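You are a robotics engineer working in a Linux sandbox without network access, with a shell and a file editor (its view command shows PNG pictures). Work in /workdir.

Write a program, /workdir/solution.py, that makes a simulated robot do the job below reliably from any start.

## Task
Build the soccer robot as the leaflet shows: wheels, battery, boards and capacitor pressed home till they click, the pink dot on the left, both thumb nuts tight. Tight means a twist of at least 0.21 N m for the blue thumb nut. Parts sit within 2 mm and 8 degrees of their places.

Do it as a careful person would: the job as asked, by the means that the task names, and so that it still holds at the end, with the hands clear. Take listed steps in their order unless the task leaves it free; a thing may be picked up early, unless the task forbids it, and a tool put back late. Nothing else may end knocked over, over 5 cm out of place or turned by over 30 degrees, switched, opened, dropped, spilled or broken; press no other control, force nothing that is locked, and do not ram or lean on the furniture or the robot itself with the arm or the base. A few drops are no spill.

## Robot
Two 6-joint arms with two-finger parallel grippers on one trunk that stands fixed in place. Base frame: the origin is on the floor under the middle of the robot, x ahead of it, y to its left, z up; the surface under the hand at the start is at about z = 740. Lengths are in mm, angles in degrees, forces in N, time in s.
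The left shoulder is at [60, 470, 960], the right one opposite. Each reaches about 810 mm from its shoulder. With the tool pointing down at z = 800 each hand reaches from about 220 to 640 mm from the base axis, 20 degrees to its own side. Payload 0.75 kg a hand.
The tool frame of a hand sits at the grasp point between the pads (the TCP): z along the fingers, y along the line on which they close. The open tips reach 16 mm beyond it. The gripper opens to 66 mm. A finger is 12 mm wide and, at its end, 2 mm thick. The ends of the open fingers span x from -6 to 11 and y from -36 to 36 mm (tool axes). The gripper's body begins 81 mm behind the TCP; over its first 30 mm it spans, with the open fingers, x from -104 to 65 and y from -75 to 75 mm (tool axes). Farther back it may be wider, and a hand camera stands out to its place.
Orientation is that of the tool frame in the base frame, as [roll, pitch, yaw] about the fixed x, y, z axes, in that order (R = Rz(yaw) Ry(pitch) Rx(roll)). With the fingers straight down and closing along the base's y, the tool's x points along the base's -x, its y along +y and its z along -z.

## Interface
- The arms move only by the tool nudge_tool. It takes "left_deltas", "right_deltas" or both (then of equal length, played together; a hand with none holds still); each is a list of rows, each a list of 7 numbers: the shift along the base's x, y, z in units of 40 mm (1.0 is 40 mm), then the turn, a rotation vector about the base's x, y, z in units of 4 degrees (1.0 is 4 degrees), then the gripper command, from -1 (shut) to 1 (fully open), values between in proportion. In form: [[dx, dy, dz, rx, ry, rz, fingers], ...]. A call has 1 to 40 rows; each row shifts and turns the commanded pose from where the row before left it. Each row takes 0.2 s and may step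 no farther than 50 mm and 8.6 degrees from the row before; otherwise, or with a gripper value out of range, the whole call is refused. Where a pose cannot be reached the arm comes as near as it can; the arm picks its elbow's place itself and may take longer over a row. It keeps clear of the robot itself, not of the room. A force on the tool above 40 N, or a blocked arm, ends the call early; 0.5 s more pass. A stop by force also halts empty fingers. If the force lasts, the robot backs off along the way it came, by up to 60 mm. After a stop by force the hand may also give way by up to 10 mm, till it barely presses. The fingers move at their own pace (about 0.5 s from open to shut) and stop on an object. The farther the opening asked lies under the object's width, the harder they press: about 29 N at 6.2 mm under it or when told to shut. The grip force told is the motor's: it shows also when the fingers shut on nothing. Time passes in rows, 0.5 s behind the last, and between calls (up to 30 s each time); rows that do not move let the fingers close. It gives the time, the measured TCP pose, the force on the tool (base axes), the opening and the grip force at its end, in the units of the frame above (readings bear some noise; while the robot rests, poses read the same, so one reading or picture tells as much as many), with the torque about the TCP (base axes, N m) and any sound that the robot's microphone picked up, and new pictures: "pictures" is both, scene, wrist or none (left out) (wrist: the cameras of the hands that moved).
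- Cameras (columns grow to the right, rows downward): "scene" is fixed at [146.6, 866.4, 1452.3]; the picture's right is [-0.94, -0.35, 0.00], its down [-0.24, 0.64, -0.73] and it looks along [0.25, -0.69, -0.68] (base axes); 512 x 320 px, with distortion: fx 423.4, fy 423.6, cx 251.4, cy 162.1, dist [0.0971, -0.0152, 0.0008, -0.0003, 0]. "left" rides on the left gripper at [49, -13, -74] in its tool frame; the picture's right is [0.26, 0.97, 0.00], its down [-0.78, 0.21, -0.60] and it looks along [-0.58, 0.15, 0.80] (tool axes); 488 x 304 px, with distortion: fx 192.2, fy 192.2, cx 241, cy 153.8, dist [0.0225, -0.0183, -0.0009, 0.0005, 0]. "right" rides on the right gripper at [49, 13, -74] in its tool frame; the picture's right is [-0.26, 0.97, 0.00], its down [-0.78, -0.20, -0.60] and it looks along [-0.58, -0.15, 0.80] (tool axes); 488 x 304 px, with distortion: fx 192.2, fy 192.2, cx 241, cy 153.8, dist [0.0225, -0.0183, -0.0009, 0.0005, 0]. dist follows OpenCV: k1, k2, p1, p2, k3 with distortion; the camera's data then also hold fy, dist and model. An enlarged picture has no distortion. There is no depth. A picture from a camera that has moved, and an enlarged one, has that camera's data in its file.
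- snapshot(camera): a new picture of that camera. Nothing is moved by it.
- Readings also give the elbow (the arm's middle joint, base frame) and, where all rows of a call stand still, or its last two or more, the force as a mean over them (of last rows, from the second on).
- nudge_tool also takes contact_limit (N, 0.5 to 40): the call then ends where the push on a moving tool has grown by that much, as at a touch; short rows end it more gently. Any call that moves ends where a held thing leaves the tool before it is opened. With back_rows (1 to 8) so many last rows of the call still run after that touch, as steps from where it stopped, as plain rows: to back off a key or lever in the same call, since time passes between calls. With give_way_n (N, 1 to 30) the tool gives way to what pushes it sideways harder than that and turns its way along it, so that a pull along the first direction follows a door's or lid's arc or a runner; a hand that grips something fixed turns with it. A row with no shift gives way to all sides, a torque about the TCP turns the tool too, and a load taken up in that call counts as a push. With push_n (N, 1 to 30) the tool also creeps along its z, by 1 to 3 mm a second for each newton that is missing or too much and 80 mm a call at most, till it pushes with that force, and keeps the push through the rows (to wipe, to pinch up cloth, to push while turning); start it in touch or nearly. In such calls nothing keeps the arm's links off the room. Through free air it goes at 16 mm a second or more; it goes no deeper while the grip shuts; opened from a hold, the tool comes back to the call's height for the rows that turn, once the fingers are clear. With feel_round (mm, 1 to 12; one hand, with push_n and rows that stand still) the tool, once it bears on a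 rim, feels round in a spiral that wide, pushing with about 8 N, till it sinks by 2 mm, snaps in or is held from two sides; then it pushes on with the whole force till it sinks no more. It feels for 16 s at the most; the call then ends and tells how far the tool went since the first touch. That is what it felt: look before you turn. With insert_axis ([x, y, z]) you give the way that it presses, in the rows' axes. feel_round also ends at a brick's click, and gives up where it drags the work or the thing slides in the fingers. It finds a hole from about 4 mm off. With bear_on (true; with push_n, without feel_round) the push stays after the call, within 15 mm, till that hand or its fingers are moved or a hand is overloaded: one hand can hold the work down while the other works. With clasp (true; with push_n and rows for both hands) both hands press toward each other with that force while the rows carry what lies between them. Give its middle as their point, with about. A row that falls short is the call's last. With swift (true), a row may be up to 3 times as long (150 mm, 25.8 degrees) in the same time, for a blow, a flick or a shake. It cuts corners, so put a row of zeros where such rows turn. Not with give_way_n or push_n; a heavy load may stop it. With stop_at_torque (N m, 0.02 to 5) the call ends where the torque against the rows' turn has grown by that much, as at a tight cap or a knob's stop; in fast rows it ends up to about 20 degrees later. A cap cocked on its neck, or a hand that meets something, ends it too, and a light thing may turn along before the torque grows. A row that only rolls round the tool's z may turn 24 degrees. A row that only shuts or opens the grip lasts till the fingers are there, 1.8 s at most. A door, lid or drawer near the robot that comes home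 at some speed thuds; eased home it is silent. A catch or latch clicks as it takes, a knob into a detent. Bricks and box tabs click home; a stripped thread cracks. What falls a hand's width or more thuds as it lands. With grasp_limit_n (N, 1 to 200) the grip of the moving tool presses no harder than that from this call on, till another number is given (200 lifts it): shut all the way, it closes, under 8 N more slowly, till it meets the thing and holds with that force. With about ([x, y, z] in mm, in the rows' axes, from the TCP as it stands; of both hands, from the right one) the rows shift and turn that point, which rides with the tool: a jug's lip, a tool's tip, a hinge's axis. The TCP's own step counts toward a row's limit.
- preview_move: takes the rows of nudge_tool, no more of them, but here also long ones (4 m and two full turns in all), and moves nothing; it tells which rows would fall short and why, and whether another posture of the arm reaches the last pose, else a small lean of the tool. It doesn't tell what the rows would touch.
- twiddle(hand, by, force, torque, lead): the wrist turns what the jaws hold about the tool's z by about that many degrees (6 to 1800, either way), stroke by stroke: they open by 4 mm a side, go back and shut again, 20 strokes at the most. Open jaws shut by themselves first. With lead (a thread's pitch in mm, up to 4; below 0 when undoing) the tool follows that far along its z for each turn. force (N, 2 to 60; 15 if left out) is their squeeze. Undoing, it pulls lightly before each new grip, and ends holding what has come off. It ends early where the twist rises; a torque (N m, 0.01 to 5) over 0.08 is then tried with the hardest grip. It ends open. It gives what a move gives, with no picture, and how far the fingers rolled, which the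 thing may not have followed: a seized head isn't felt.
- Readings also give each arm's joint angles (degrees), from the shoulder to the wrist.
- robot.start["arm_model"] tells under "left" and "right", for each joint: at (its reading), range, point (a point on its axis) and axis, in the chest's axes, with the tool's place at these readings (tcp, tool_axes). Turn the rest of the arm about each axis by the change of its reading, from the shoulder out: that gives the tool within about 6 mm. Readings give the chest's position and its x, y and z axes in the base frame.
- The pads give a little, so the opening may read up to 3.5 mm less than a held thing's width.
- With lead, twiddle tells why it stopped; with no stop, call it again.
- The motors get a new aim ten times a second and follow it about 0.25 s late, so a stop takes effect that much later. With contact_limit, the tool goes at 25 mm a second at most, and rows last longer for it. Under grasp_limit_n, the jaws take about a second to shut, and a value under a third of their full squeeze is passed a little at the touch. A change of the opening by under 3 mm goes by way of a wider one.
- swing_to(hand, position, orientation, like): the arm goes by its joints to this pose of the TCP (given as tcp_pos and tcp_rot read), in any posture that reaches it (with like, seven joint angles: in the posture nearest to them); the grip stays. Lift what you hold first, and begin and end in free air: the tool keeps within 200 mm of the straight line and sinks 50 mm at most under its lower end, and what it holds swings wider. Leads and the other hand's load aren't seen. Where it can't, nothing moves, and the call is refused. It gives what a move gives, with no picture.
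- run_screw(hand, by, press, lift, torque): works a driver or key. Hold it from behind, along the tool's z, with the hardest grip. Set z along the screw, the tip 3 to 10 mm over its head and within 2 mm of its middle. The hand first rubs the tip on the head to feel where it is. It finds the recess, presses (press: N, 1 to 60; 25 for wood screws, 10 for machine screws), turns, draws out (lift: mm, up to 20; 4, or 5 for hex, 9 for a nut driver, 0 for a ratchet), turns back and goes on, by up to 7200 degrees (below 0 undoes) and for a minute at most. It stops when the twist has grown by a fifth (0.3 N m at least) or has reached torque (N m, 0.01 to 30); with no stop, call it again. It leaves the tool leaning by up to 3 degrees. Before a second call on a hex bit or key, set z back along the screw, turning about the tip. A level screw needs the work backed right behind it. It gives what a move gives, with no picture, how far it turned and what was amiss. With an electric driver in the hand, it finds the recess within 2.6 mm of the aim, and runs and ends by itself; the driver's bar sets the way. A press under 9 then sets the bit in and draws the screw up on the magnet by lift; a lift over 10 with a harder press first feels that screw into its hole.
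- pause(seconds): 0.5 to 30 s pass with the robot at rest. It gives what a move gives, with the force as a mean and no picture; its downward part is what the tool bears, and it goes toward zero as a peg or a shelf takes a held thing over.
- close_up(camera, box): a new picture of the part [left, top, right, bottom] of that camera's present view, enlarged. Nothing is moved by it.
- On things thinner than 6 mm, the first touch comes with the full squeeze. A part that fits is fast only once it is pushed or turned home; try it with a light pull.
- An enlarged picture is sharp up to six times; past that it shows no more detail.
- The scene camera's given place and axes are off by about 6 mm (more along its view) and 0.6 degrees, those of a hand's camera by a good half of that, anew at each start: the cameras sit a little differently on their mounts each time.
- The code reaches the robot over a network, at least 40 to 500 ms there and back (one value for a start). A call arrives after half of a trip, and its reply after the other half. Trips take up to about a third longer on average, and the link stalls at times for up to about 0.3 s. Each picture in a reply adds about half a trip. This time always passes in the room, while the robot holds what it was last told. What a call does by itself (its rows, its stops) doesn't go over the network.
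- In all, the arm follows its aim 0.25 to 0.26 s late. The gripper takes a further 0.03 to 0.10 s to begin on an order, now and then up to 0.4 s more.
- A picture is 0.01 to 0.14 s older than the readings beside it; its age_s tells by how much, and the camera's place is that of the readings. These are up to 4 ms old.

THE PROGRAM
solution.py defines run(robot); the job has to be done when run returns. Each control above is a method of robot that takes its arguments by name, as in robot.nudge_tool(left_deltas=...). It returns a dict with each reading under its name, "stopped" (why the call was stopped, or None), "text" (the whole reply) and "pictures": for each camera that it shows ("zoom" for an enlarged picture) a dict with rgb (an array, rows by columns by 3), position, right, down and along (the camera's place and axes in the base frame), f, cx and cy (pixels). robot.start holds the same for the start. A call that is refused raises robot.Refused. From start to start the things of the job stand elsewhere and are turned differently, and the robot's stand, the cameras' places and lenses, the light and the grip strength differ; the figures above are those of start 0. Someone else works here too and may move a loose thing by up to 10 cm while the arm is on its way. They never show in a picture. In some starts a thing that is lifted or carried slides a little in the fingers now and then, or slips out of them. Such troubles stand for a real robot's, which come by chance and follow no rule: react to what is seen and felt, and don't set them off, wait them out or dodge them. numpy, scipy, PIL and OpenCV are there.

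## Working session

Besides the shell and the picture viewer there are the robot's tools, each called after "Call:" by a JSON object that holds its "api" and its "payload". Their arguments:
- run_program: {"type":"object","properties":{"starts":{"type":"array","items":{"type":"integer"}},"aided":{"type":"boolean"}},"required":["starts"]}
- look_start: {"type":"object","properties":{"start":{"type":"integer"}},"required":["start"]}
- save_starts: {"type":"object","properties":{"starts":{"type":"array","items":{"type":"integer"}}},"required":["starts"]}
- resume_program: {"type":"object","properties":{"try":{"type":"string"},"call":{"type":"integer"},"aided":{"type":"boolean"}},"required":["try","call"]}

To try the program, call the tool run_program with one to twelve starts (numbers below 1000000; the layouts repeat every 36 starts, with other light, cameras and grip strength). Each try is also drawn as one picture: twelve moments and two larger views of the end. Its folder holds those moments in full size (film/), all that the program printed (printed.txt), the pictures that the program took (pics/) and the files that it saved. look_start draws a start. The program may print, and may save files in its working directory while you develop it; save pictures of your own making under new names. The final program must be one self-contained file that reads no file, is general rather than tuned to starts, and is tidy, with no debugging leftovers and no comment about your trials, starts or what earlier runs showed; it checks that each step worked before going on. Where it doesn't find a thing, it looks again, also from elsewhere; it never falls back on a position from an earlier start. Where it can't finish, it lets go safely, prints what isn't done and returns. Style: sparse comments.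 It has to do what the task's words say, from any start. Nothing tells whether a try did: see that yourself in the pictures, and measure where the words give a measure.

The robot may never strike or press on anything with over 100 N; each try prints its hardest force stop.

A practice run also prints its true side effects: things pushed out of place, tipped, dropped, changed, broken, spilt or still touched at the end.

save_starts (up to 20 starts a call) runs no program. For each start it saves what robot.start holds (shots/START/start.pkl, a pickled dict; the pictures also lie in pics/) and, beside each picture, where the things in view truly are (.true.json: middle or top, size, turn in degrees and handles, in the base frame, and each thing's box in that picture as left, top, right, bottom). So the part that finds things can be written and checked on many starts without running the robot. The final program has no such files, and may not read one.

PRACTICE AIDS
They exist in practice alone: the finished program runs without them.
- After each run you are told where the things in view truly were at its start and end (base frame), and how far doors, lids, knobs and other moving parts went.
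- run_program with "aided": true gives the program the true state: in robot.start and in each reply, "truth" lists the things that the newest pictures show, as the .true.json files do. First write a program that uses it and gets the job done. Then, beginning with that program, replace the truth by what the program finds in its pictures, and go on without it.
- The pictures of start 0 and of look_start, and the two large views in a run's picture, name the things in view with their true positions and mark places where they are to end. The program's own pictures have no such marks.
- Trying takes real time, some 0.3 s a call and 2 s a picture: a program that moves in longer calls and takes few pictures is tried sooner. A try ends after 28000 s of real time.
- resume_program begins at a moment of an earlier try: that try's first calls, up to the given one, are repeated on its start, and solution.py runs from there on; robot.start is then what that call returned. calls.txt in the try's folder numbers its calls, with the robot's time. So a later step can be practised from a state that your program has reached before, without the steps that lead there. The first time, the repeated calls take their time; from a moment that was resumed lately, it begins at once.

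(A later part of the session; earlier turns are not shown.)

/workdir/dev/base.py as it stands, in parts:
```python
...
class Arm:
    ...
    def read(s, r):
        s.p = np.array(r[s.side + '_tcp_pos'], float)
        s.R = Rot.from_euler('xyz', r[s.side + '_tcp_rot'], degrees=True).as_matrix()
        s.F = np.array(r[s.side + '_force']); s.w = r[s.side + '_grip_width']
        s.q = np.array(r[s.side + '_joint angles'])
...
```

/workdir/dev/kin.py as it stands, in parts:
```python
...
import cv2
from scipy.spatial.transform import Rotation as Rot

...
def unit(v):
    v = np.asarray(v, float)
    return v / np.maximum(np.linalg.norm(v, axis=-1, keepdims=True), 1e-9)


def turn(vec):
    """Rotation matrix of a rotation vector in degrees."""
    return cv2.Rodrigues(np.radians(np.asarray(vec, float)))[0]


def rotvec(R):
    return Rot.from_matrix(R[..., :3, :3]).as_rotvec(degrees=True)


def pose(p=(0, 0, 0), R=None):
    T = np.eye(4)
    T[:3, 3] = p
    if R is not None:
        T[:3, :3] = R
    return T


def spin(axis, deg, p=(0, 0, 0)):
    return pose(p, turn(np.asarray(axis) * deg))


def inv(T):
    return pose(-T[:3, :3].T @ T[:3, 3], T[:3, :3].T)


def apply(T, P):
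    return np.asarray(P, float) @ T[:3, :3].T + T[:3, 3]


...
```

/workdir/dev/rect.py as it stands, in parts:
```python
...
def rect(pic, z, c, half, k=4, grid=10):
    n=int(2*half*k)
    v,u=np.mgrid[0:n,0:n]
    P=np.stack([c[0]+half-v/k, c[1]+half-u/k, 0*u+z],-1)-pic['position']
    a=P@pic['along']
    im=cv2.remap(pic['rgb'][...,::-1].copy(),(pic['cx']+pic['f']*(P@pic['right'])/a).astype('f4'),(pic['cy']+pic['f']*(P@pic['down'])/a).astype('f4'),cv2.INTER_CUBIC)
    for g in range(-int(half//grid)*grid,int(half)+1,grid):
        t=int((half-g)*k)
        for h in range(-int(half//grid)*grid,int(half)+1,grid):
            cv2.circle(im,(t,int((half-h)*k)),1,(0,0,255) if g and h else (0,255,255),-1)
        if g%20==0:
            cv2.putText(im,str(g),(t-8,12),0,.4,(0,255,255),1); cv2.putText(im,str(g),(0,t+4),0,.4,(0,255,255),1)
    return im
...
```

View /workdir/v/m.png

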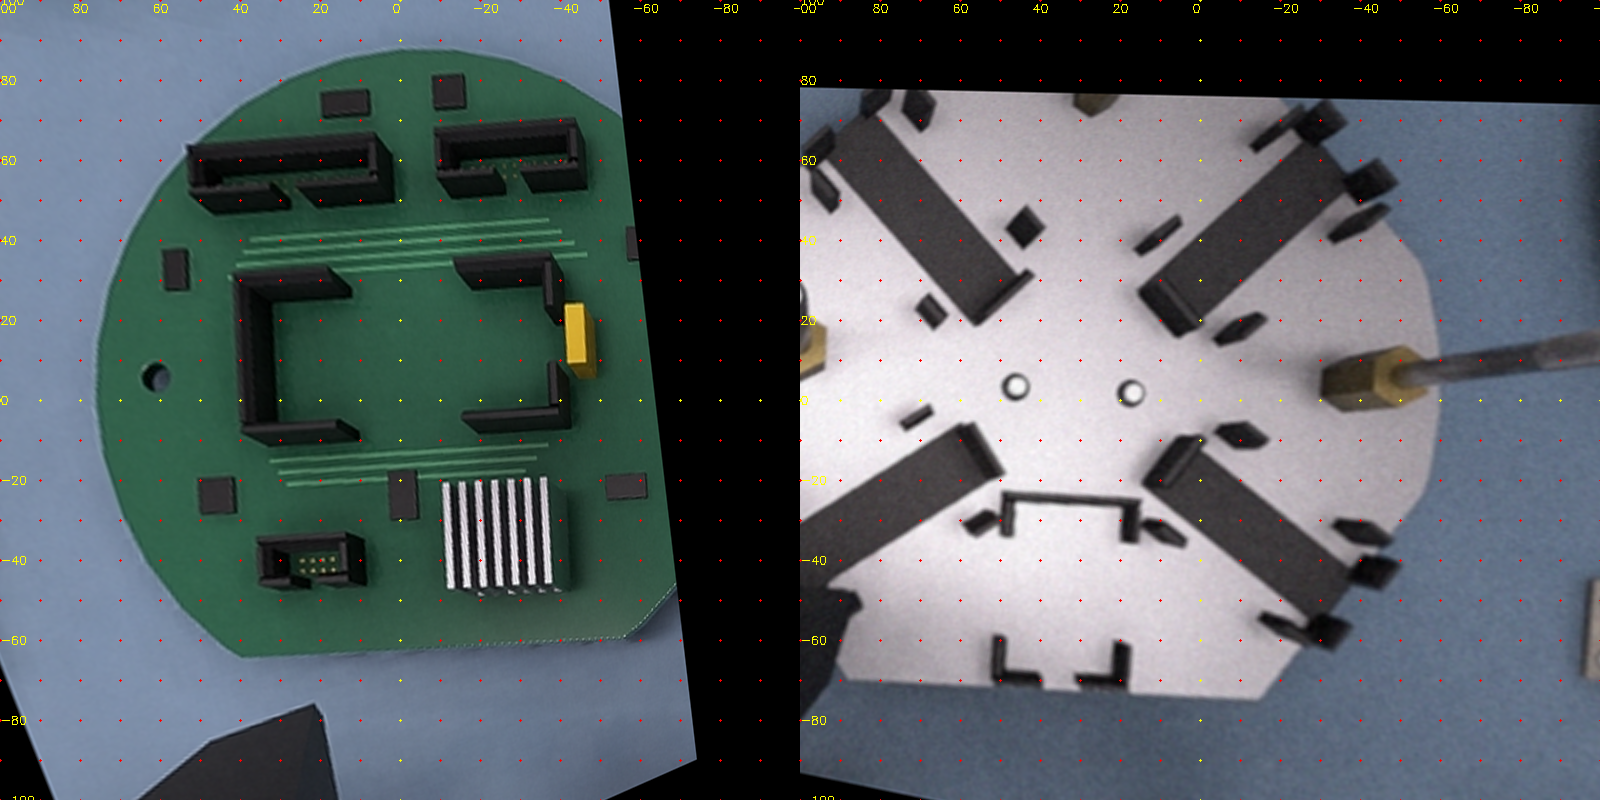

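```bash
cd /workdir; cat > dev/vis.py <<'EOF'


# ---------------------------------------------------------------- shapes and pictures

# Colour of each material, and how far that colour can be trusted (metal mirrors its surroundings).
MATERIALS = {
    'table': (105, 125, 155, 1), 'black': (32, 30, 33, 1), 'mat': (58, 55, 60, 1), 'plate': (150, 143, 153, 1),
    'brass': (120, 98, 50, 1), 'steel': (115, 115, 125, 0), 'green': (42, 92, 66, 1), 'yellow': (190, 150, 35, 1),
    'red': (140, 42, 48, 1), 'blue': (35, 75, 160, 1), 'orange': (195, 85, 35, 1), 'white': (185, 178, 180, 1),
    'pink': (215, 90, 165, 1), 'lime': (55, 165, 75, 1), 'beige': (145, 135, 132, 1), 'hole': (28, 28, 32, 1),
    'grey': (140, 135, 145, 1), 'any': (105, 115, 130, 0), 'finger': (25, 25, 27, 1)}
NAMES = list(MATERIALS)
COLOURS = np.array([MATERIALS[n] for n in NAMES], float)
EYE = np.eye(4)


class Shape:
    """A rigid body made of convex hulls and cylinders."""

    def __init__(self):
        self.planes, self.first, self.hull_mat, self.segs, self.cyls, self.corners = [], [], [], [], [], []

    def hull(self, points, mat, T=EYE, edges=True):
        points = apply(T, points)
        h = ConvexHull(points)
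        eq = h.equations
        self.first.append(len(self.planes))
        self.planes += list(eq[np.unique(np.round(eq, 4) + 0., axis=0, return_index=True)[1]])
        self.hull_mat.append(NAMES.index(mat))
        self.corners.append(points)
        found = {tuple(sorted(np.delete(h.simplices[i], k))) for i in range(len(eq)) for k in range(3)
                 if eq[i, :3] @ eq[h.neighbors[i, k], :3] < 0.93}
        if edges:
            self.segs += [points[list(e)] for e in sorted(found)]

    def prism(self, outline, z0, z1, mat, T=EYE, edges=True):
        self.hull([(x, y, z) for z in (z0, z1) for x, y in outline], mat, T, edges)

    def box(self, x0, x1, y0, y1, z0, z1, mat, T=EYE, edges=True):
        self.prism([(x0, y0), (x1, y0), (x1, y1), (x0, y1)], z0, z1, mat, T, edges)

    def cyl(self, r, z0, z1, mat, T=EYE, edges='bts'):
        """A cylinder along z; edges names which of bottom rim, top rim and sides may be looked for."""
        self.cyls.append((T @ pose((0, 0, z0)), r, z1 - z0, NAMES.index(mat), edges))
        ring = np.radians(np.arange(0, 360, 30))
        self.corners.append(apply(T, [(r * np.cos(a), r * np.sin(a), z) for z in (z0, z1) for a in ring]))

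    def dot(self, r, x, y, z, mat, T=EYE):
        self.cyl(r, z - 0.05, z + 0.05, mat, T @ pose((x, y, 0)), 't')

    def done(self):
        self.planes = np.array(self.planes, np.float32).reshape(-1, 4)
        self.segs = np.array(self.segs).reshape(-1, 2, 3)
        self.owner = np.searchsorted(self.first, np.arange(len(self.planes)), 'right') - 1
        points = np.vstack(self.corners)
        self.lo, self.hi = points.min(0), points.max(0)
        self.mid = (self.lo + self.hi) / 2
        self.radius = np.linalg.norm(points - self.mid, axis=1).max()
        return self

    def cast(self, eye, rays):
        """Distance, material and normal of the first surface along each unit ray."""
        n = len(rays)
        depth, mat, normal = np.full(n, np.inf), np.zeros(n, int), np.zeros((n, 3))
        to = self.mid - eye
        near = np.flatnonzero(to @ to - np.maximum(rays @ to, 0) ** 2 <= self.radius ** 2)
        if not len(near):
            return depth, mat, normal
        D = rays[near]
        best, m, nor = depth[near], mat[near], normal[near]
        if len(self.planes):
            den = self.planes[:, :3] @ D.T.astype(np.float32)
            den[np.abs(den) < 1e-7] = 1e-7
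            t = -(self.planes[:, :3] @ eye + self.planes[:, 3]).astype(np.float32)[:, None] / den
            entry = np.where(den < 0, t, -np.inf)
            t_in = np.maximum.reduceat(entry, self.first)
            t_out = np.minimum.reduceat(np.where(den > 0, t, np.inf), self.first)
            t_in[(t_in > t_out) | (t_in < 0)] = np.inf
            k = t_in.argmin(0)
            best = t_in.min(0).astype(float)
            m = np.array(self.hull_mat)[k]
            nor = self.planes[np.where(self.owner[:, None] == k, entry, -np.inf).argmax(0), :3].astype(float)
        for T, r, h, material, _ in self.cyls:
            o, d = (eye - T[:3, 3]) @ T[:3, :3], D @ T[:3, :3]
            a, b = d[:, 0] ** 2 + d[:, 1] ** 2 + 1e-12, d[:, :2] @ o[:2]
            disc = b * b - a * (o[:2] @ o[:2] - r * r)
            root = np.sqrt(np.maximum(disc, 0))
            dz = np.where(np.abs(d[:, 2]) < 1e-9, 1e-9, d[:, 2])
            za, zb = -o[2] / dz, (h - o[2]) / dz
            side, cap = (-b - root) / a, np.minimum(za, zb)
            t = np.maximum(side, cap)
            hit = np.flatnonzero((disc > 0) & (t > 0) & (t < np.minimum((-b + root) / a, np.maximum(za, zb))) & (t < best))
            radial = (o + d[hit] * t[hit, None]) * (1 / r, 1 / r, 0)
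            nor[hit] = np.where((side > cap)[hit, None], radial, -np.sign(dz[hit, None]) * Z) @ T[:3, :3].T
            best[hit], m[hit] = t[hit], material
        depth[near], mat[near], normal[near] = best, m, nor
        return depth, mat * np.isfinite(depth), normal

    def outline(self, eye, gap, counts=None):
        """Points and tangents on all edges and cylinder flanks, about gap apart."""
        segs, rims = [self.segs], []
        for T, r, h, _, edges in self.cyls:
            rims += [(T, r, z) for z, e in ((0, 'b'), (h, 't')) if e in edges]
            if 's' in edges:
                o = (eye - T[:3, 3]) @ T[:3, :3]
                half = np.arccos(min(1, r / max(np.hypot(o[0], o[1]), 1e-6)))
                for a in np.arctan2(o[1], o[0]) + np.array([half, -half]):
                    segs.append(apply(T, [(r * np.cos(a), r * np.sin(a), z) for z in (0, h)])[None])
        segs = np.concatenate(segs)
        span = segs[:, 1] - segs[:, 0]
        if counts is None:
            counts = (np.round(np.linalg.norm(span, axis=1) / gap).astype(int),
                      [max(8, int(2 * np.pi * r / gap)) for _, r, _ in rims])
        k = np.repeat(np.arange(len(segs)), counts[0])
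        along = (np.arange(len(k)) - (np.cumsum(counts[0]) - counts[0])[k] + .5) / counts[0][k]
        points, tangents = [segs[k, 0] + span[k] * along[:, None]], [unit(span[k])]
        for (T, r, z), n in zip(rims, counts[1]):
            a = np.arange(n) * 2 * np.pi / n
            points.append(apply(T, np.c_[r * np.cos(a), r * np.sin(a), z + 0 * a]))
            tangents.append(np.c_[-np.sin(a), np.cos(a), 0 * a] @ T[:3, :3].T)
        return np.vstack(points), np.vstack(tangents), counts


class View:
    """An undistorted picture and the pose of its camera."""

    def __init__(self, pic, T=None):
        self.f, self.c = float(pic['f']), np.array([pic['cx'], pic['cy']], float)
        rgb = np.ascontiguousarray(pic['rgb'])
        if pic.get('dist') is not None:
            K = np.array([[self.f, 0, self.c[0]], [0, self.f, self.c[1]], [0, 0, 1]])
            maps = cv2.initUndistortRectifyMap(K, np.asarray(pic['dist'], float), None, K, rgb.shape[1::-1], cv2.CV_32FC1)
            rgb = cv2.remap(rgb, *maps, cv2.INTER_CUBIC, borderMode=cv2.BORDER_REPLICATE)
        self.rgb = rgb
        self.size = np.array(rgb.shape[1::-1])
        u, _, v = np.linalg.svd(np.array([pic['right'], pic['down'], pic['along']], float).T)
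        self.read = pose(pic['position'], u @ v)
        self.T = self.read if T is None else T
        self.blurs = {}

    def smooth(self, sigma):
        if sigma not in self.blurs:
            self.blurs[sigma] = cv2.GaussianBlur(self.rgb.astype(np.float32), (0, 0), sigma)
        return self.blurs[sigma]

    def at(self, uv, sigma):
        flat = np.asarray(uv, np.float32).reshape(len(uv), -1, 2)
        got = cv2.remap(self.smooth(sigma), flat[..., 0], flat[..., 1], cv2.INTER_LINEAR, borderMode=cv2.BORDER_REPLICATE)
        return got.reshape(*np.shape(uv)[:-1], 3)

    def project(self, P):
        p = (np.asarray(P, float) - self.T[:3, 3]) @ self.T[:3, :3]
        return p[..., :2] / np.maximum(p[..., 2:], 1) * self.f + self.c

    def rays(self, uv):
        xy = (np.asarray(uv, float) - self.c) / self.f
        return unit(np.concatenate([xy, np.ones_like(xy[..., :1])], -1)) @ self.T[:3, :3].T

    def inside(self, uv, margin=3):
        return ((uv >= margin) & (uv <= self.size - 1 - margin)).all(-1)


def render(view, things, uv):
    """Depth, material, normal and index of the thing seen at each pixel."""
    rays, eye = view.rays(uv), view.T[:3, 3]
    depth, mat, who = np.full(len(uv), np.inf), np.zeros(len(uv), int), np.full(len(uv), -1)
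    normal = np.tile(Z, (len(uv), 1))
    for i, (shape, T) in enumerate(things):
        d, m, n = shape.cast((eye - T[:3, 3]) @ T[:3, :3], rays @ T[:3, :3])
        k = d < depth
        depth[k], mat[k], normal[k], who[k] = d[k], m[k], n[k] @ T[:3, :3].T, i
    return depth, mat, normal, who


def shade(mat, normal):
    return COLOURS[mat, :3] * (0.72 + 0.28 * normal[:, 2:])


class Edges:
    """The edge points of a shape that a view should show, with the colour step expected across each."""

    def __init__(self, view, shape, T, others=(), gap=4., most=900):
        self.view = view
        eye = apply(inv(T), view.T[:3, 3])
        pixel = max(np.linalg.norm(eye - shape.mid) - shape.radius / 3, 40) / view.f
        P, tangent, self.counts = shape.outline(eye, gap * pixel)
        W = apply(T, P)
        uv = view.project(W)
        run = view.project(W + 0.2 * tangent @ T[:3, :3].T) - uv
        keep = np.flatnonzero(view.inside(uv) & (np.linalg.norm(run, axis=1) > 0.05 / pixel))
        if len(keep) > 3 * most:
            keep = keep[np.linspace(0, len(keep) - 1, 3 * most).astype(int)]
        across = unit(run[keep]) @ np.array([[0, 1], [-1, 0]])
        depth, mat, normal, who = (a.reshape(2, len(keep), *a.shape[1:]) for a in render(
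            view, [(shape, T), *others], np.vstack([uv[keep] - 1.2 * across, uv[keep] + 1.2 * across])))
        far = np.linalg.norm(W[keep] - view.T[:3, 3], axis=1)
        slack = 0.6 + 5 * pixel
        step = shade(mat[1], normal[1]) - shade(mat[0], normal[0])
        sure = COLOURS[mat, 3].min(0) > 0
        same = mat[0] == mat[1]
        crease = same & ((normal[0] * normal[1]).sum(1) < 0.8)
        size = np.linalg.norm(step, axis=1)
        seen = (depth.min(0) > far - slack) & (who == 0).any(0) & (~same | crease) & (~sure | (size > 13))
        seen &= ~(same & ~sure)
        pick = np.flatnonzero(seen)
        self.index, self.P, self.tangent = keep[pick], P[keep[pick]], tangent[keep[pick]]
        self.step = unit(step[pick]) * (sure & ~same)[pick, None]
        self.weight = np.where(same[pick], 0.4, np.where(sure[pick], 1., 0.6))

    def place(self, T):
        W = apply(T, self.P)
        uv = self.view.project(W)
        return W, uv, unit(self.view.project(W + 0.2 * self.tangent @ T[:3, :3].T) - uv) @ np.array([[0, 1], [-1, 0]])

    def strength(self, before, after):
        """How much a colour step looks like the expected one, from 0 to 1."""
        g = (after - before) / np.sqrt((after + before).mean(-1, keepdims=True) / 200 + 0.1)
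        step = self.step.reshape(len(g), *[1] * (g.ndim - 2), 3)
        size = np.linalg.norm(g, axis=-1)
        s = np.where(step.any(-1), np.maximum(1.4 * (g * step).sum(-1) - 0.4 * size, 0), 0.8 * size)
        return s / (s + 14), s

    def search(self, T, reach, sigma):
        """Offset (pixels) and quality of the best matching step across each edge point."""
        W, uv, across = self.place(T)
        stride = max(0.5, sigma / 2)
        n = int(np.ceil(reach / stride)) + 1
        lag = max(1, round(sigma / stride))
        s = np.arange(-n - lag, n + lag + 1) * stride
        line = self.view.at(uv[:, None] + s[:, None] * across[:, None], sigma)
        quality, raw = self.strength(line[:, :-2 * lag], line[:, 2 * lag:])
        s = s[lag + 1:-lag - 1]
        a, b, c = raw[:, :-2], raw[:, 1:-1], raw[:, 2:]
        score = quality[:, 1:-1] * ((b >= a) & (b > c)) * np.exp(-0.7 * (s / reach) ** 2)
        i, k = np.arange(len(uv)), score.argmax(1)
        a, b, c = a[i, k], b[i, k], c[i, k]
        offset = s[k] + stride * np.clip(0.5 * (a - c) / np.minimum(a - 2 * b + c, -1e-6), -.5, .5)
        quality = np.where((score[i, k] > 0) & (b > 4), quality[i, k + 1], 0)
        return W, uv, across, offset, quality * self.view.inside(uv + offset[:, None] * across, 2)

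    def shift(self, T, reach):
        """The picture shift within reach that lays the edges best, and its score."""
        if len(self.P) < 8:
            return np.zeros(2), 0.
        _, uv, across = self.place(T)
        stride = max(1, round(reach / 9))
        sigma = max(1., 0.8 * stride)
        grid = np.mgrid[-reach:reach + .1:stride, -reach:reach + .1:stride].reshape(2, -1).T
        spots = uv[:, None] + grid
        quality, _ = self.strength(*(self.view.at(spots + k * sigma * across[:, None], sigma) for k in (-1, 1)))
        score = self.weight @ (quality * self.view.inside(spots, 0)) / self.weight.sum()
        best = np.argmax(score * (1 - 0.1 * (grid ** 2).sum(1) / reach ** 2))
        return grid[best], score[best]


def nudged(T, delta, centre):
    """T shifted by delta[:3] and turned by delta[3:] degrees about centre."""
    R = turn(delta[3:])
    return pose(centre + delta[:3] - R @ centre, R) @ T


def edge_rows(view, W, across, centre):
    """Pixels that each edge point moves across its edge per mm and per degree of the shape."""
    p = (W - view.T[:3, 3]) @ view.T[:3, :3]
    g = np.c_[across, -(across * p[:, :2]).sum(1) / p[:, 2]] * (view.f / p[:, 2:]) @ view.T[:3, :3].T
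    return np.c_[g, np.radians(np.cross(W - centre, g))]


def fit(views, shape, T, others=(), slack=(10, 10, 10, 5, 5, 5), reach=6., hunt=0.):
    """Lay the shape's edges on the pictures. slack is the spread of the guess T (mm, degrees), reach how far
    edges are looked for and hunt how far the whole is first slid (mm). Gives pose, share of edges found, covariance."""
    prior = np.linalg.inv(slack) if np.ndim(slack) == 2 else np.diag(1 / np.square(np.asarray(slack, float)))
    guess = T
    scale = [v.f / np.linalg.norm(apply(T, shape.mid) - v.T[:3, 3]) for v in views]
    if hunt:
        view, centre = views[0], apply(T, shape.mid)
        e = Edges(view, shape, T, others, gap=max(4., shape.radius * scale[0] / 14), most=150)
        uv = view.project(centre)
        a, b = view.rays(np.array([uv, uv + e.shift(T, hunt * scale[0])[0]]))
        T = pose((b - a) * np.linalg.norm(centre - view.T[:3, 3])) @ T
    px = [max(2., reach * k) for k in scale]
    stages = int(np.ceil(np.log(max(px) / 2) / np.log(1.7))) + 2
    share, H = 0., prior
    for stage in range(stages):
        if stage in (0, 2, stages - 1):
            edges = [Edges(v, shape, T, others) for v in views]
        found = []
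        for e, r in zip(edges, px):
            r = max(2., r / 1.7 ** stage)
            if len(e.P):
                _, uv, across, offset, quality = e.search(T, r, 1. if r < 7 else 2.)
                found.append((e, uv + offset[:, None] * across, across, quality, r))
        if sum(len(f[1]) for f in found) < 12:
            return T, 0., np.linalg.inv(prior)
        for inner in range(4):
            centre = apply(T, shape.mid)
            off = np.r_[centre - apply(guess, shape.mid), rotvec(T[:3, :3] @ guess[:3, :3].T)]
            H, g, hits, total = prior.copy(), -prior @ off, 0, 0
            for e, goal, across, quality, r in found:
                W = apply(T, e.P)
                miss = ((goal - e.view.project(W)) * across).sum(1)
                spread = max(0.6, r * 0.5 / 1.4 ** inner)
                w = e.weight * quality / (1 + (miss / spread) ** 2) ** 2 / (3 * spread ** 2)
                J = edge_rows(e.view, W, across, centre)
                H, g = H + J.T @ (J * w[:, None]), g + J.T @ (w * miss)
                hits += (e.weight * (quality > 0.25) * (np.abs(miss) < 1.3)).sum()
                total += e.weight.sum()
            T = nudged(T, np.linalg.solve(H, g), centre)
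        share = hits / total
    return T, share, np.linalg.inv(H)
EOF
sed -i 's/^from scipy.spatial.transform/from scipy.spatial import ConvexHull\nfrom scipy.spatial.transform/' dev/kin.py
cat > dev/tools.py <<'EOF'
import pickle, glob, sys, time, json
for f in ('kin', 'vis'):
    exec(compile(open(f'/workdir/dev/{f}.py').read(), f'/workdir/dev/{f}.py', 'exec'))
np.set_printoptions(precision=2, suppress=True, linewidth=200)

def overlay(view, things, k=2, others=(), text=''):
    im = cv2.resize(view.rgb[..., ::-1], None, fx=k, fy=k, interpolation=cv2.INTER_CUBIC)
    im = (255 * (im / 255.) ** 0.7).astype(np.uint8)
    for i, (shape, T) in enumerate(things):
        e = Edges(view, shape, T, list(others) + things[:i] + things[i + 1:], gap=3, most=3000)
        if not len(e.P): continue
        _, uv, _, off, q = e.search(T, 2., 1.)
        for p, o, qq in zip(uv, off, q):
            x, y = ((p + .5) * k - .5).round().astype(int)
            im[y:y + 1 + (k > 1), x:x + 1 + (k > 1)] = (0, 255, 0) if qq > .25 and abs(o) < 1.3 else (0, 0, 255)
    cv2.putText(im, text, (3, 13), 0, 0.45, (0, 255, 255), 1)
    return im

def sheet(ims, cols, out='/workdir/v/m.png'):
    h = max(i.shape[0] for i in ims); w = max(i.shape[1] for i in ims)
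    M = np.zeros(((len(ims) + cols - 1) // cols * h, cols * w, 3), np.uint8)
    for k, i in enumerate(ims): M[k // cols * h:k // cols * h + i.shape[0], k % cols * w:k % cols * w + i.shape[1]] = i
    cv2.imwrite(out, M)

def loadpic(path):
    d = json.load(open(path[:-4] + '.json')); d['rgb'] = cv2.imread(path)[..., ::-1].copy()
    return d

def bundle(build, P, free, items, iters=6, reach=4., prior=1.0, slack=(30, 30, 30, 10, 10, 10), verbose=True):
    """items: [view, T, others]; refines P[free] and each T."""
    P0 = dict(P)
    for it in range(iters):
        r = max(2., reach / 1.4 ** it)
        shape = build(P)
        var = [build({**P, k: P[k] + 0.02}) for k in free]
        n = len(free); m = len(items)
        H = np.zeros((n + 6 * m,) * 2); g = np.zeros(n + 6 * m)
        H[:n, :n] += np.eye(n) / prior ** 2; g[:n] -= np.array([P[k] - P0[k] for k in free]) / prior ** 2
        tot = hit = 0
        for i, item in enumerate(items):
            view, T, others = item[:3]
            e = Edges(view, shape, T, others, gap=3, most=2000)
            W, uv, across, off, q = e.search(T, r, 1.)
            eye = apply(inv(T), view.T[:3, 3])
            Jp = np.array([((view.project(apply(T, s.outline(eye, 1, e.counts)[0][e.index])) - uv) * across).sum(1) / 0.02 for s in var]).reshape(n, -1).T
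            Jp[np.abs(Jp) > 60] = 0
            J = np.c_[Jp, edge_rows(view, W, across, apply(T, shape.mid))]
            w = e.weight * q / (1 + (off / (0.5 * r)) ** 2) ** 2
            idx = np.r_[np.arange(n), n + 6 * i + np.arange(6)]
            H[np.ix_(idx, idx)] += J.T @ (J * w[:, None]); g[idx] += J.T @ (w * off)
            H[np.ix_(idx[n:], idx[n:])] += np.diag(1 / np.square(np.array(item[3] if len(item) > 3 else slack, float)))
            tot += e.weight.sum(); hit += (e.weight * (q > .25) * (np.abs(off) < 1.3)).sum()
        d = np.linalg.solve(H, g) * 1.3
        for k, v in zip(free, d): P[k] = P[k] + v
        for i, item in enumerate(items): item[1] = nudged(item[1], d[n + 6 * i:n + 6 * i + 6], apply(item[1], shape.mid))
    if verbose: print('share %.3f' % (hit / tot), ' '.join(f'{k}={P[k]:.2f}' for k in free))
    return P
EOF
cat > dev/m_chassis.py <<'EOF'
exec(open('/workdir/dev/tools.py').read())
def chassis(P):
    g = type('P', (), P); s = Shape()
    pts = [(-g.front, g.fw), (g.x1, g.y1), (g.x2, g.y2), (g.x3, g.y3), (g.x4, g.y4), (g.x5, g.y5), (g.x6, g.y6)]
    s.prism(pts + [(x, -y) for x, y in pts[::-1]], -g.th, 0, 'plate', edges=False)
    for a in (g.a1, -g.a1, g.a2, -g.a2):
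        T = spin(Z, a)
        s.box(g.u0, g.u1, -g.bw, g.bw, 0, g.bh, 'mat', T)
        s.box(g.u0 - g.t, g.u0, -g.ew, g.ew, 0, g.eh, 'black', T)
        for k in (1, -1):
            for u in (g.s1, g.s2):
                s.box(u - g.sl, u + g.sl, k * g.sw, k * (g.sw + g.t), 0, g.sh, 'black', T)
            s.box(g.u1, g.u1 + g.t, k * g.f0, k * g.f1, 0, g.fh, 'black', T)
    s.box(-g.k0, -g.k0 + g.t, -g.kb, g.kb, 0, g.kh, 'black')
    for k in (1, -1):
        s.box(-g.k0 - g.kl, -g.k0, k * g.kw, k * (g.kw + g.t), 0, g.kh, 'black')
        s.box(-g.k1, -g.k1 + g.kl, k * g.kw, k * (g.kw + g.t), 0, g.kh, 'black')
        s.box(-g.k1 - g.t, -g.k1, k * g.kf, k * g.kb, 0, g.kh, 'black')
        T = pose((g.px, k * g.py, 0))
        s.prism([(g.pr * np.cos(a), g.pr * np.sin(a)) for a in np.radians(np.arange(0, 360, 60) + g.pa)], 0, g.ph, 'brass', T)
        s.cyl(g.rr, g.ph, g.rh, 'steel', T, 's')
    s.prism([(g.qx + g.qr * np.cos(a), g.qr * np.sin(a)) for a in np.radians(np.arange(0, 360, 60) + g.pa)], 0, g.ph, 'brass')
    return s.done()
P = dict(front=73, fw=50, x1=-25, y1=83, x2=0, y2=86, x3=30, y3=81, x4=75, y4=42, x5=82, y5=25, x6=86, y6=5, th=4, a1=45, a2=125, u0=28, u1=80, bw=8.5, bh=1.5, t=2.5, ew=9, eh=14,
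         s1=35, s2=72, sl=4, sw=13, sh=16, f0=5, f1=13, fh=16, k0=27, kb=16, kh=10, kl=8, kw=13.5, k1=68, kf=5, px=0, py=66, pr=7, pa=0, ph=32, rr=3, rh=110, qx=72, qr=5)
if __name__ == '__main__':
    L = pickle.load(open('runs/008_start0/log.pkl', 'rb'))
    s = chassis(P); ims = []; out = []
    for l in L[8:]:
        v = View(l['pic']); t = time.time()
        best = max((fit([v], s, pose((450, 0, 762), turn(Z * a)), hunt=45, reach=8, slack=(30, 30, 30, 8, 8, 8)) for a in (-4, 0, 4)), key=lambda r: r[1])
        T = best[0]; out.append(T)
        print(l['side'][0], T[:3, 3], rotvec(T), '%.2f %.2f' % (best[1], time.time() - t))
        ims.append(overlay(v, [(s, T)], 1))
    pickle.dump(out, open('v/ch0.pkl', 'wb'))
    sheet(ims, 4)
EOF
python3 dev/m_chassis.py
```

```text
r [447.84  28.09 773.35] [ 0.21 -1.67  2.73] 0.61 0.50
r [446.35  31.6  772.02] [-0.2  -1.43  3.03] 0.59 0.47
r [446.71  31.82 773.69] [-2.13 -1.13  2.16] 0.58 0.53
r [443.06  34.95 773.99] [ 3.18 -4.04 -0.95] 0.31 0.41
r [448.27  34.69 778.24] [1.66 3.08 0.98] 0.33 0.60
r [443.29  35.32 760.  ] [ 2.46 -7.26  3.25] 0.48 0.50
r [453.54  34.89 771.03] [ 3.05 -0.67  2.49] 0.48 0.54
l [460.61  33.24 773.89] [ 2.93 -0.05 -2.78] 0.49 0.47
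l [453.64  26.38 778.23] [ 0.95 -1.68 -4.  ] 0.55 0.73
l [457.02  20.48 754.16] [-1.25 -1.74 -4.32] 0.34 0.48
l [452.24  31.87 762.5 ] [-5.24 -2.68 -3.38] 0.54 0.53
l [454.42  37.79 765.87] [-0.91 -4.13 -2.94] 0.55 0.72
l [454.45  29.84 771.9 ] [ 0.11 -2.56 -3.04] 0.53 0.68
l [459.43  37.9  771.35] [-0.89 -2.52 -3.09] 0.52 0.69
```

View /workdir/v/m.png

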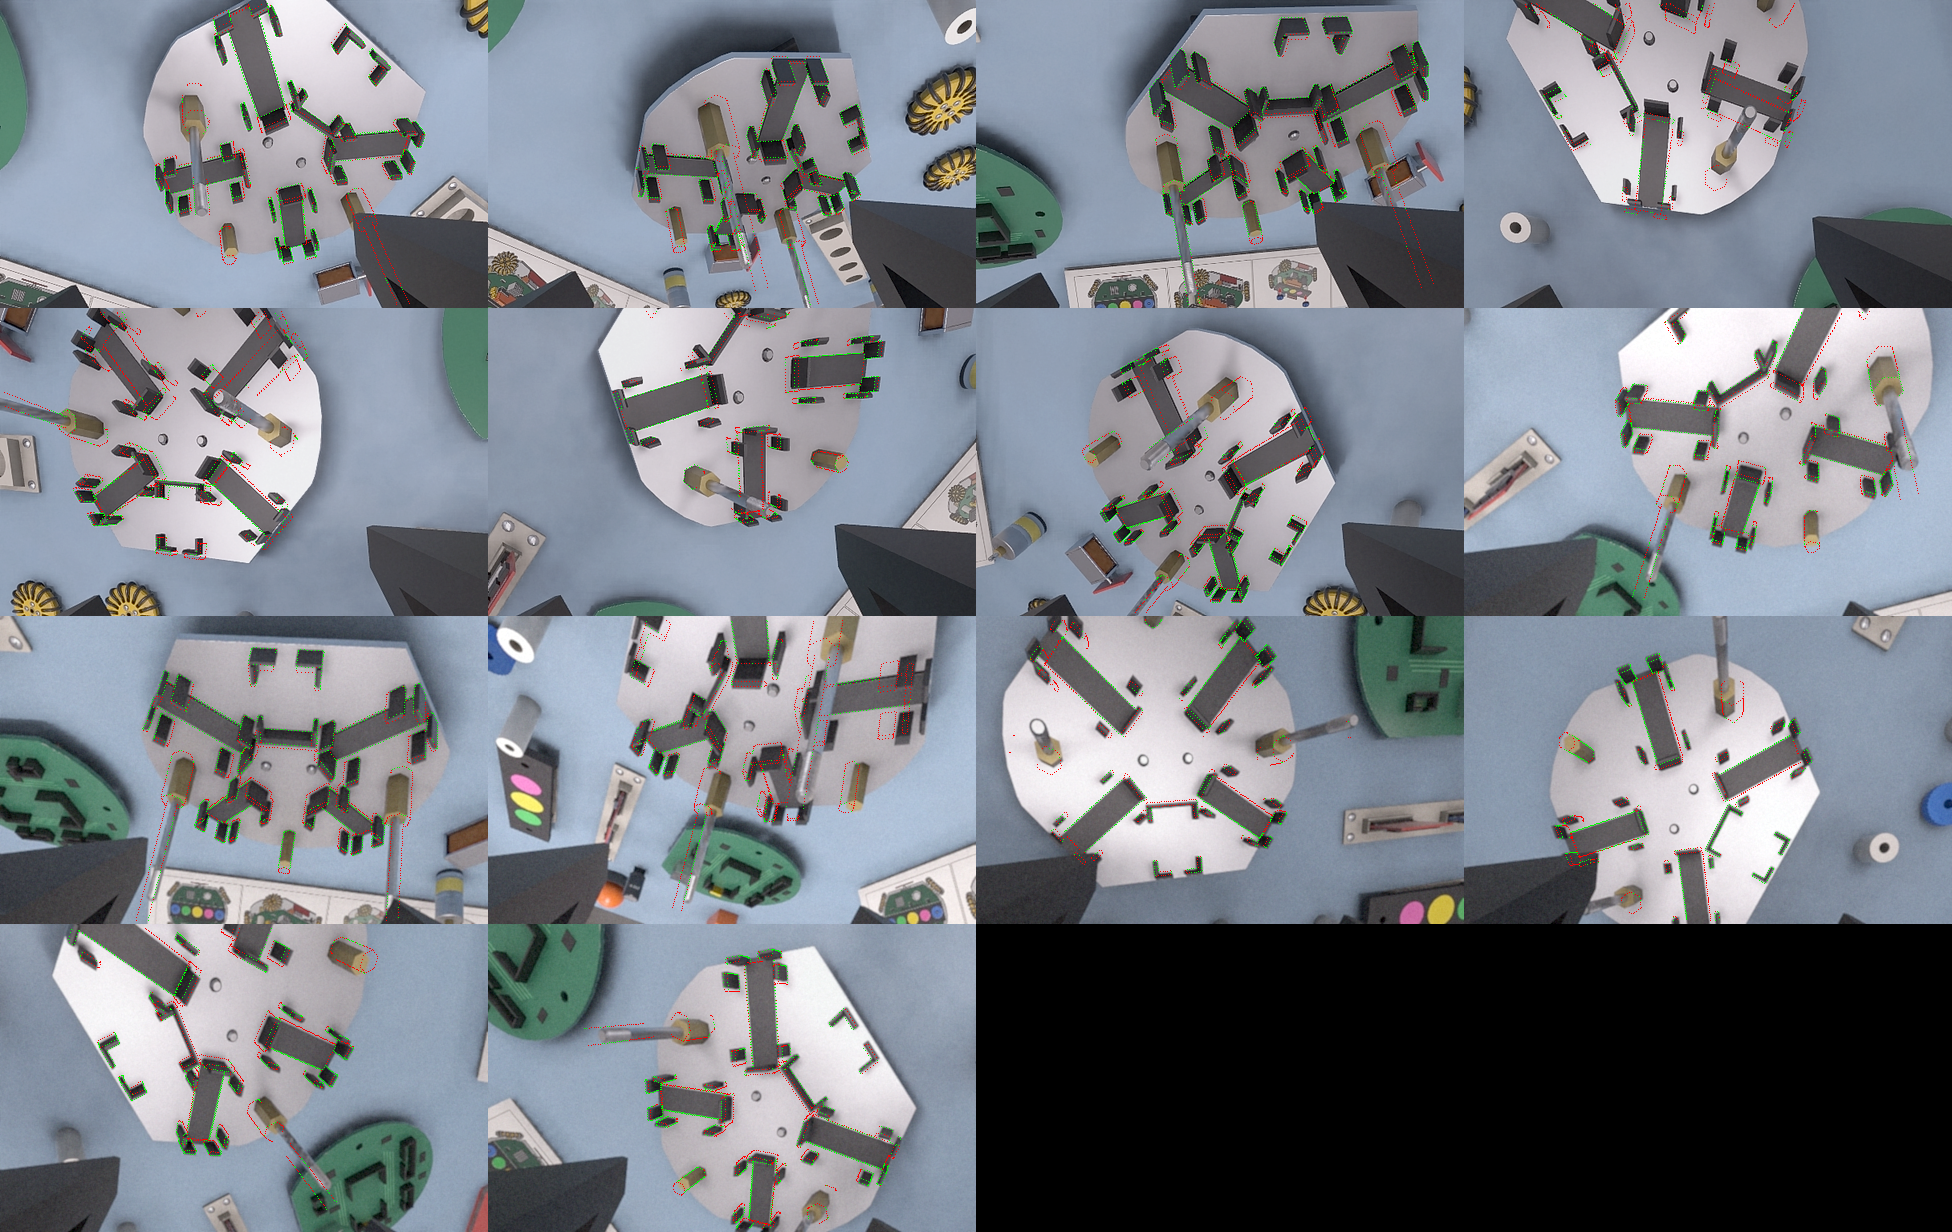

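```bash
cd /workdir; cat > dev/b1.py <<'EOF'
__name__='x'; exec(open('/workdir/dev/m_chassis.py').read())
L = pickle.load(open('runs/008_start0/log.pkl', 'rb'))[8:] + pickle.load(open('runs/008_start13/log.pkl', 'rb'))[8:]
P.update(py=62, rh=95, ph=30, qx=70)
free = [k for k in P if k not in ('front','fw','x1','y1','x2','y2','x3','y3','x4','y4','x5','y5','x6','y6','th','py')]
views = [View(l['pic']) for l in L]
for rnd in range(3):
    s = chassis(P); items = []
    for i, v in enumerate(views):
        r = fit([v], s, pose((450, 30 + 50 * (i >= 14), 770)), hunt=25, reach=8, slack=(15, 15, 15, 4, 4, 4))
        items.append([v, r[0], [], r[1]])
    print(np.array([i[3] for i in items]))
    good = [i[:3] for i in items if i[3] > np.percentile([i[3] for i in items], 30)]
    P = bundle(chassis, P, free, good, iters=5, reach=8 if rnd < 2 else 4, prior=2)
pickle.dump((P, [i[1] for i in items]), open('v/ch1.pkl', 'wb'))
s = chassis(P)
for l, i in zip(L, items): print(l['side'][0], l['q'], i[1][:3, 3], rotvec(i[1]), '%.2f' % i[3])
sheet([overlay(items[i][0], [(s, items[i][1])], 2) for i in (1, 2, 4, 16)], 2)
EOF
time python3 dev/b1.py
```

```text
[0.61 0.61 0.59 0.58 0.47 0.57 0.67 0.57 0.57 0.55 0.54 0.56 0.56 0.59 0.63 0.64 0.53 0.59 0.67 0.57 0.68 0.55 0.58 0.52 0.58 0.63 0.54 0.65]
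share 0.827 a1=45.01 a2=125.05 u0=28.34 u1=78.32 bw=7.85 bh=0.39 t=2.55 ew=6.92 eh=15.37 s1=35.48 s2=71.42 sl=3.30 sw=12.77 sh=16.30 f0=5.05 f1=12.44 fh=14.17 k0=27.01 kb=15.44 kh=7.47 kl=7.95 kw=13.01 k1=66.45 kf=4.44 px=0.98 pr=6.24 pa=-0.88 ph=25.65 rr=1.91 rh=95.00 qx=67.93 qr=5.05
[0.82 0.72 0.75 0.92 0.82 0.84 0.81 0.82 0.84 0.77 0.84 0.83 0.87 0.87 0.83 0.76 0.73 0.9  0.84 0.85 0.82 0.84 0.77 0.74 0.82 0.86 0.87 0.89]
share 0.861 a1=45.03 a2=125.00 u0=28.01 u1=77.25 bw=7.65 bh=0.28 t=2.53 ew=6.75 eh=15.86 s1=34.99 s2=70.44 sl=3.21 sw=12.58 sh=15.95 f0=4.97 f1=12.23 fh=13.75 k0=26.56 kb=15.27 kh=6.56 kl=7.83 kw=12.87 k1=65.44 kf=4.35 px=2.88 pr=5.15 pa=-1.09 ph=25.28 rr=0.88 rh=95.00 qx=66.93 qr=4.97
[0.85 0.75 0.75 0.92 0.86 0.86 0.84 0.84 0.77 0.79 0.88 0.86 0.9  0.86 0.86 0.75 0.75 0.9  0.86 0.86 0.84 0.85 0.75 0.75 0.87 0.86 0.9  0.86]
share 0.869 a1=45.02 a2=125.00 u0=27.85 u1=76.80 bw=7.61 bh=0.29 t=2.53 ew=6.66 eh=15.91 s1=34.79 s2=70.04 sl=3.21 sw=12.50 sh=15.89 f0=4.94 f1=12.17 fh=13.72 k0=26.42 kb=15.20 kh=6.41 kl=7.76 kw=12.78 k1=65.04 kf=4.29 px=3.23 pr=5.27 pa=0.17 ph=25.15 rr=1.02 rh=95.00 qx=66.55 qr=4.96
r [49.6 25.9  0.  73.5  0.1 61.6 -0.8] [444.71  23.69 783.36] [-1.71 -0.79  2.66] 0.85
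r [ 32.   19.9   0.   99.2  43.7  43.6 -75.8] [445.09  24.15 777.63] [-1.1  -1.24  2.96] 0.75
r [ 67.6  19.3   0.   99.9 -43.6  43.2  75.3] [439.76  28.34 780.62] [-2.73 -1.27  1.91] 0.75
r [ 50.   19.2   0.   88.1  -0.2  49.  149.6] [441.06  37.75 785.39] [-1.43 -0.95  2.8 ] 0.92
r [  50.3   19.3    0.    87.6   -0.4   49.5 -149.3] [448.73  36.45 787.15] [-1.5  -1.08  2.68] 0.86
r [49.4 19.3  0.  86.6  0.4 50.2 78.9] [437.32  31.12 782.19] [-1.57 -0.92  2.76] 0.86
r [ 50.5  19.6   0.   85.9  -0.6  50.5 -78.7] [451.61  28.42 785.14] [-1.68 -1.05  2.53] 0.84
l [49.4 25.8  0.  73.6  0.2 62.1 -0.3] [457.82  34.82 781.88] [ 0.88 -2.97 -2.64] 0.84
l [ 67.5  19.2   0.   99.9 -43.7  43.3  75.3] [447.07  27.61 784.52] [ 1.11 -2.63 -3.89] 0.77
l [ 31.9  18.4   0.   99.8  43.8  43.3 -75.5] [452.58  41.69 776.4 ] [ 1.42 -2.93 -2.29] 0.79
l [  50.5   18.9    0.    87.3   -0.4   49.8 -148.7] [450.4   35.78 780.78] [ 1.04 -2.99 -3.07] 0.88
l [ 50.   19.    0.   87.5   0.1  49.5 149.4] [452.05  38.52 779.57] [ 1.13 -4.   -2.67] 0.86
l [ 50.4  19.8   0.   85.6  -0.6  50.6 -78.8] [452.21  33.04 782.35] [ 0.98 -2.59 -2.95] 0.90
l [49.5 19.8  0.  86.3  0.3 50.2 79.1] [455.6   38.58 781.24] [ 1.11 -3.6  -2.66] 0.86
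r [52.4 34.9  0.  58.4  0.1 67.6 -0.6] [446.51  80.62 788.11] [ 0.37 -0.32 -1.63] 0.86
r [ 36.5  26.4   0.   88.9  40.3  45.6 -70.1] [448.78  72.28 779.44] [-0.35  0.9  -1.21] 0.75
r [ 68.8  25.9   0.   89.8 -40.5  45.   69.9] [436.64  86.59 785.38] [ 1.05 -0.61 -0.65] 0.75
r [ 52.9  26.3   0.   75.9  -0.2  53.8 149.4] [450.66  88.58 791.49] [ 0.1  -0.54 -1.62] 0.90
r [  53.1   26.4    0.    75.5   -0.3   54.1 -149.2] [454.98  84.21 791.  ] [-0.09 -0.06 -1.52] 0.86
r [52.3 27.   0.  74.5  0.4 54.7 78.9] [444.93  87.1  789.26] [ 0.48 -0.63 -1.56] 0.86
r [ 53.1  27.5   0.   73.6  -0.2  54.9 -79.5] [452.68  78.81 788.07] [ 0.28  0.23 -1.45] 0.84
l [46.2 18.4  0.  84.8  0.3 58.4 -0.5] [450.81  92.53 788.79] [ 1.52 -1.51 -2.29] 0.85
l [ 66.   13.2   0.  108.7 -46.4  42.2  80.1] [442.94  86.98 787.93] [ 1.82 -1.47 -2.39] 0.75
l [  27.    12.9    0.   108.7 -133.3  -42.1   99.3] [445.01  97.31 782.85] [ 1.33 -1.97 -2.36] 0.75
l [  47.2   13.     0.    97.5   -0.6   45.9 -148.9] [447.04  90.95 786.74] [ 0.6  -1.86 -2.48] 0.87
l [ 46.9  12.9   0.   97.4  -0.1  46.2 149.8] [446.88  92.21 786.88] [ 1.   -1.94 -2.52] 0.86
l [ 47.2  12.9   0.   95.7  -0.4  47.4 -78.9] [448.64  91.39 788.79] [ 1.33 -1.61 -2.32] 0.90
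l [46.2 13.   0.  96.4  0.4 47.  78.9] [447.9   93.37 787.59] [ 1.34 -1.53 -2.42] 0.86
real	0m51.301s
user	1m27.226s
sys	0m4.116s
```

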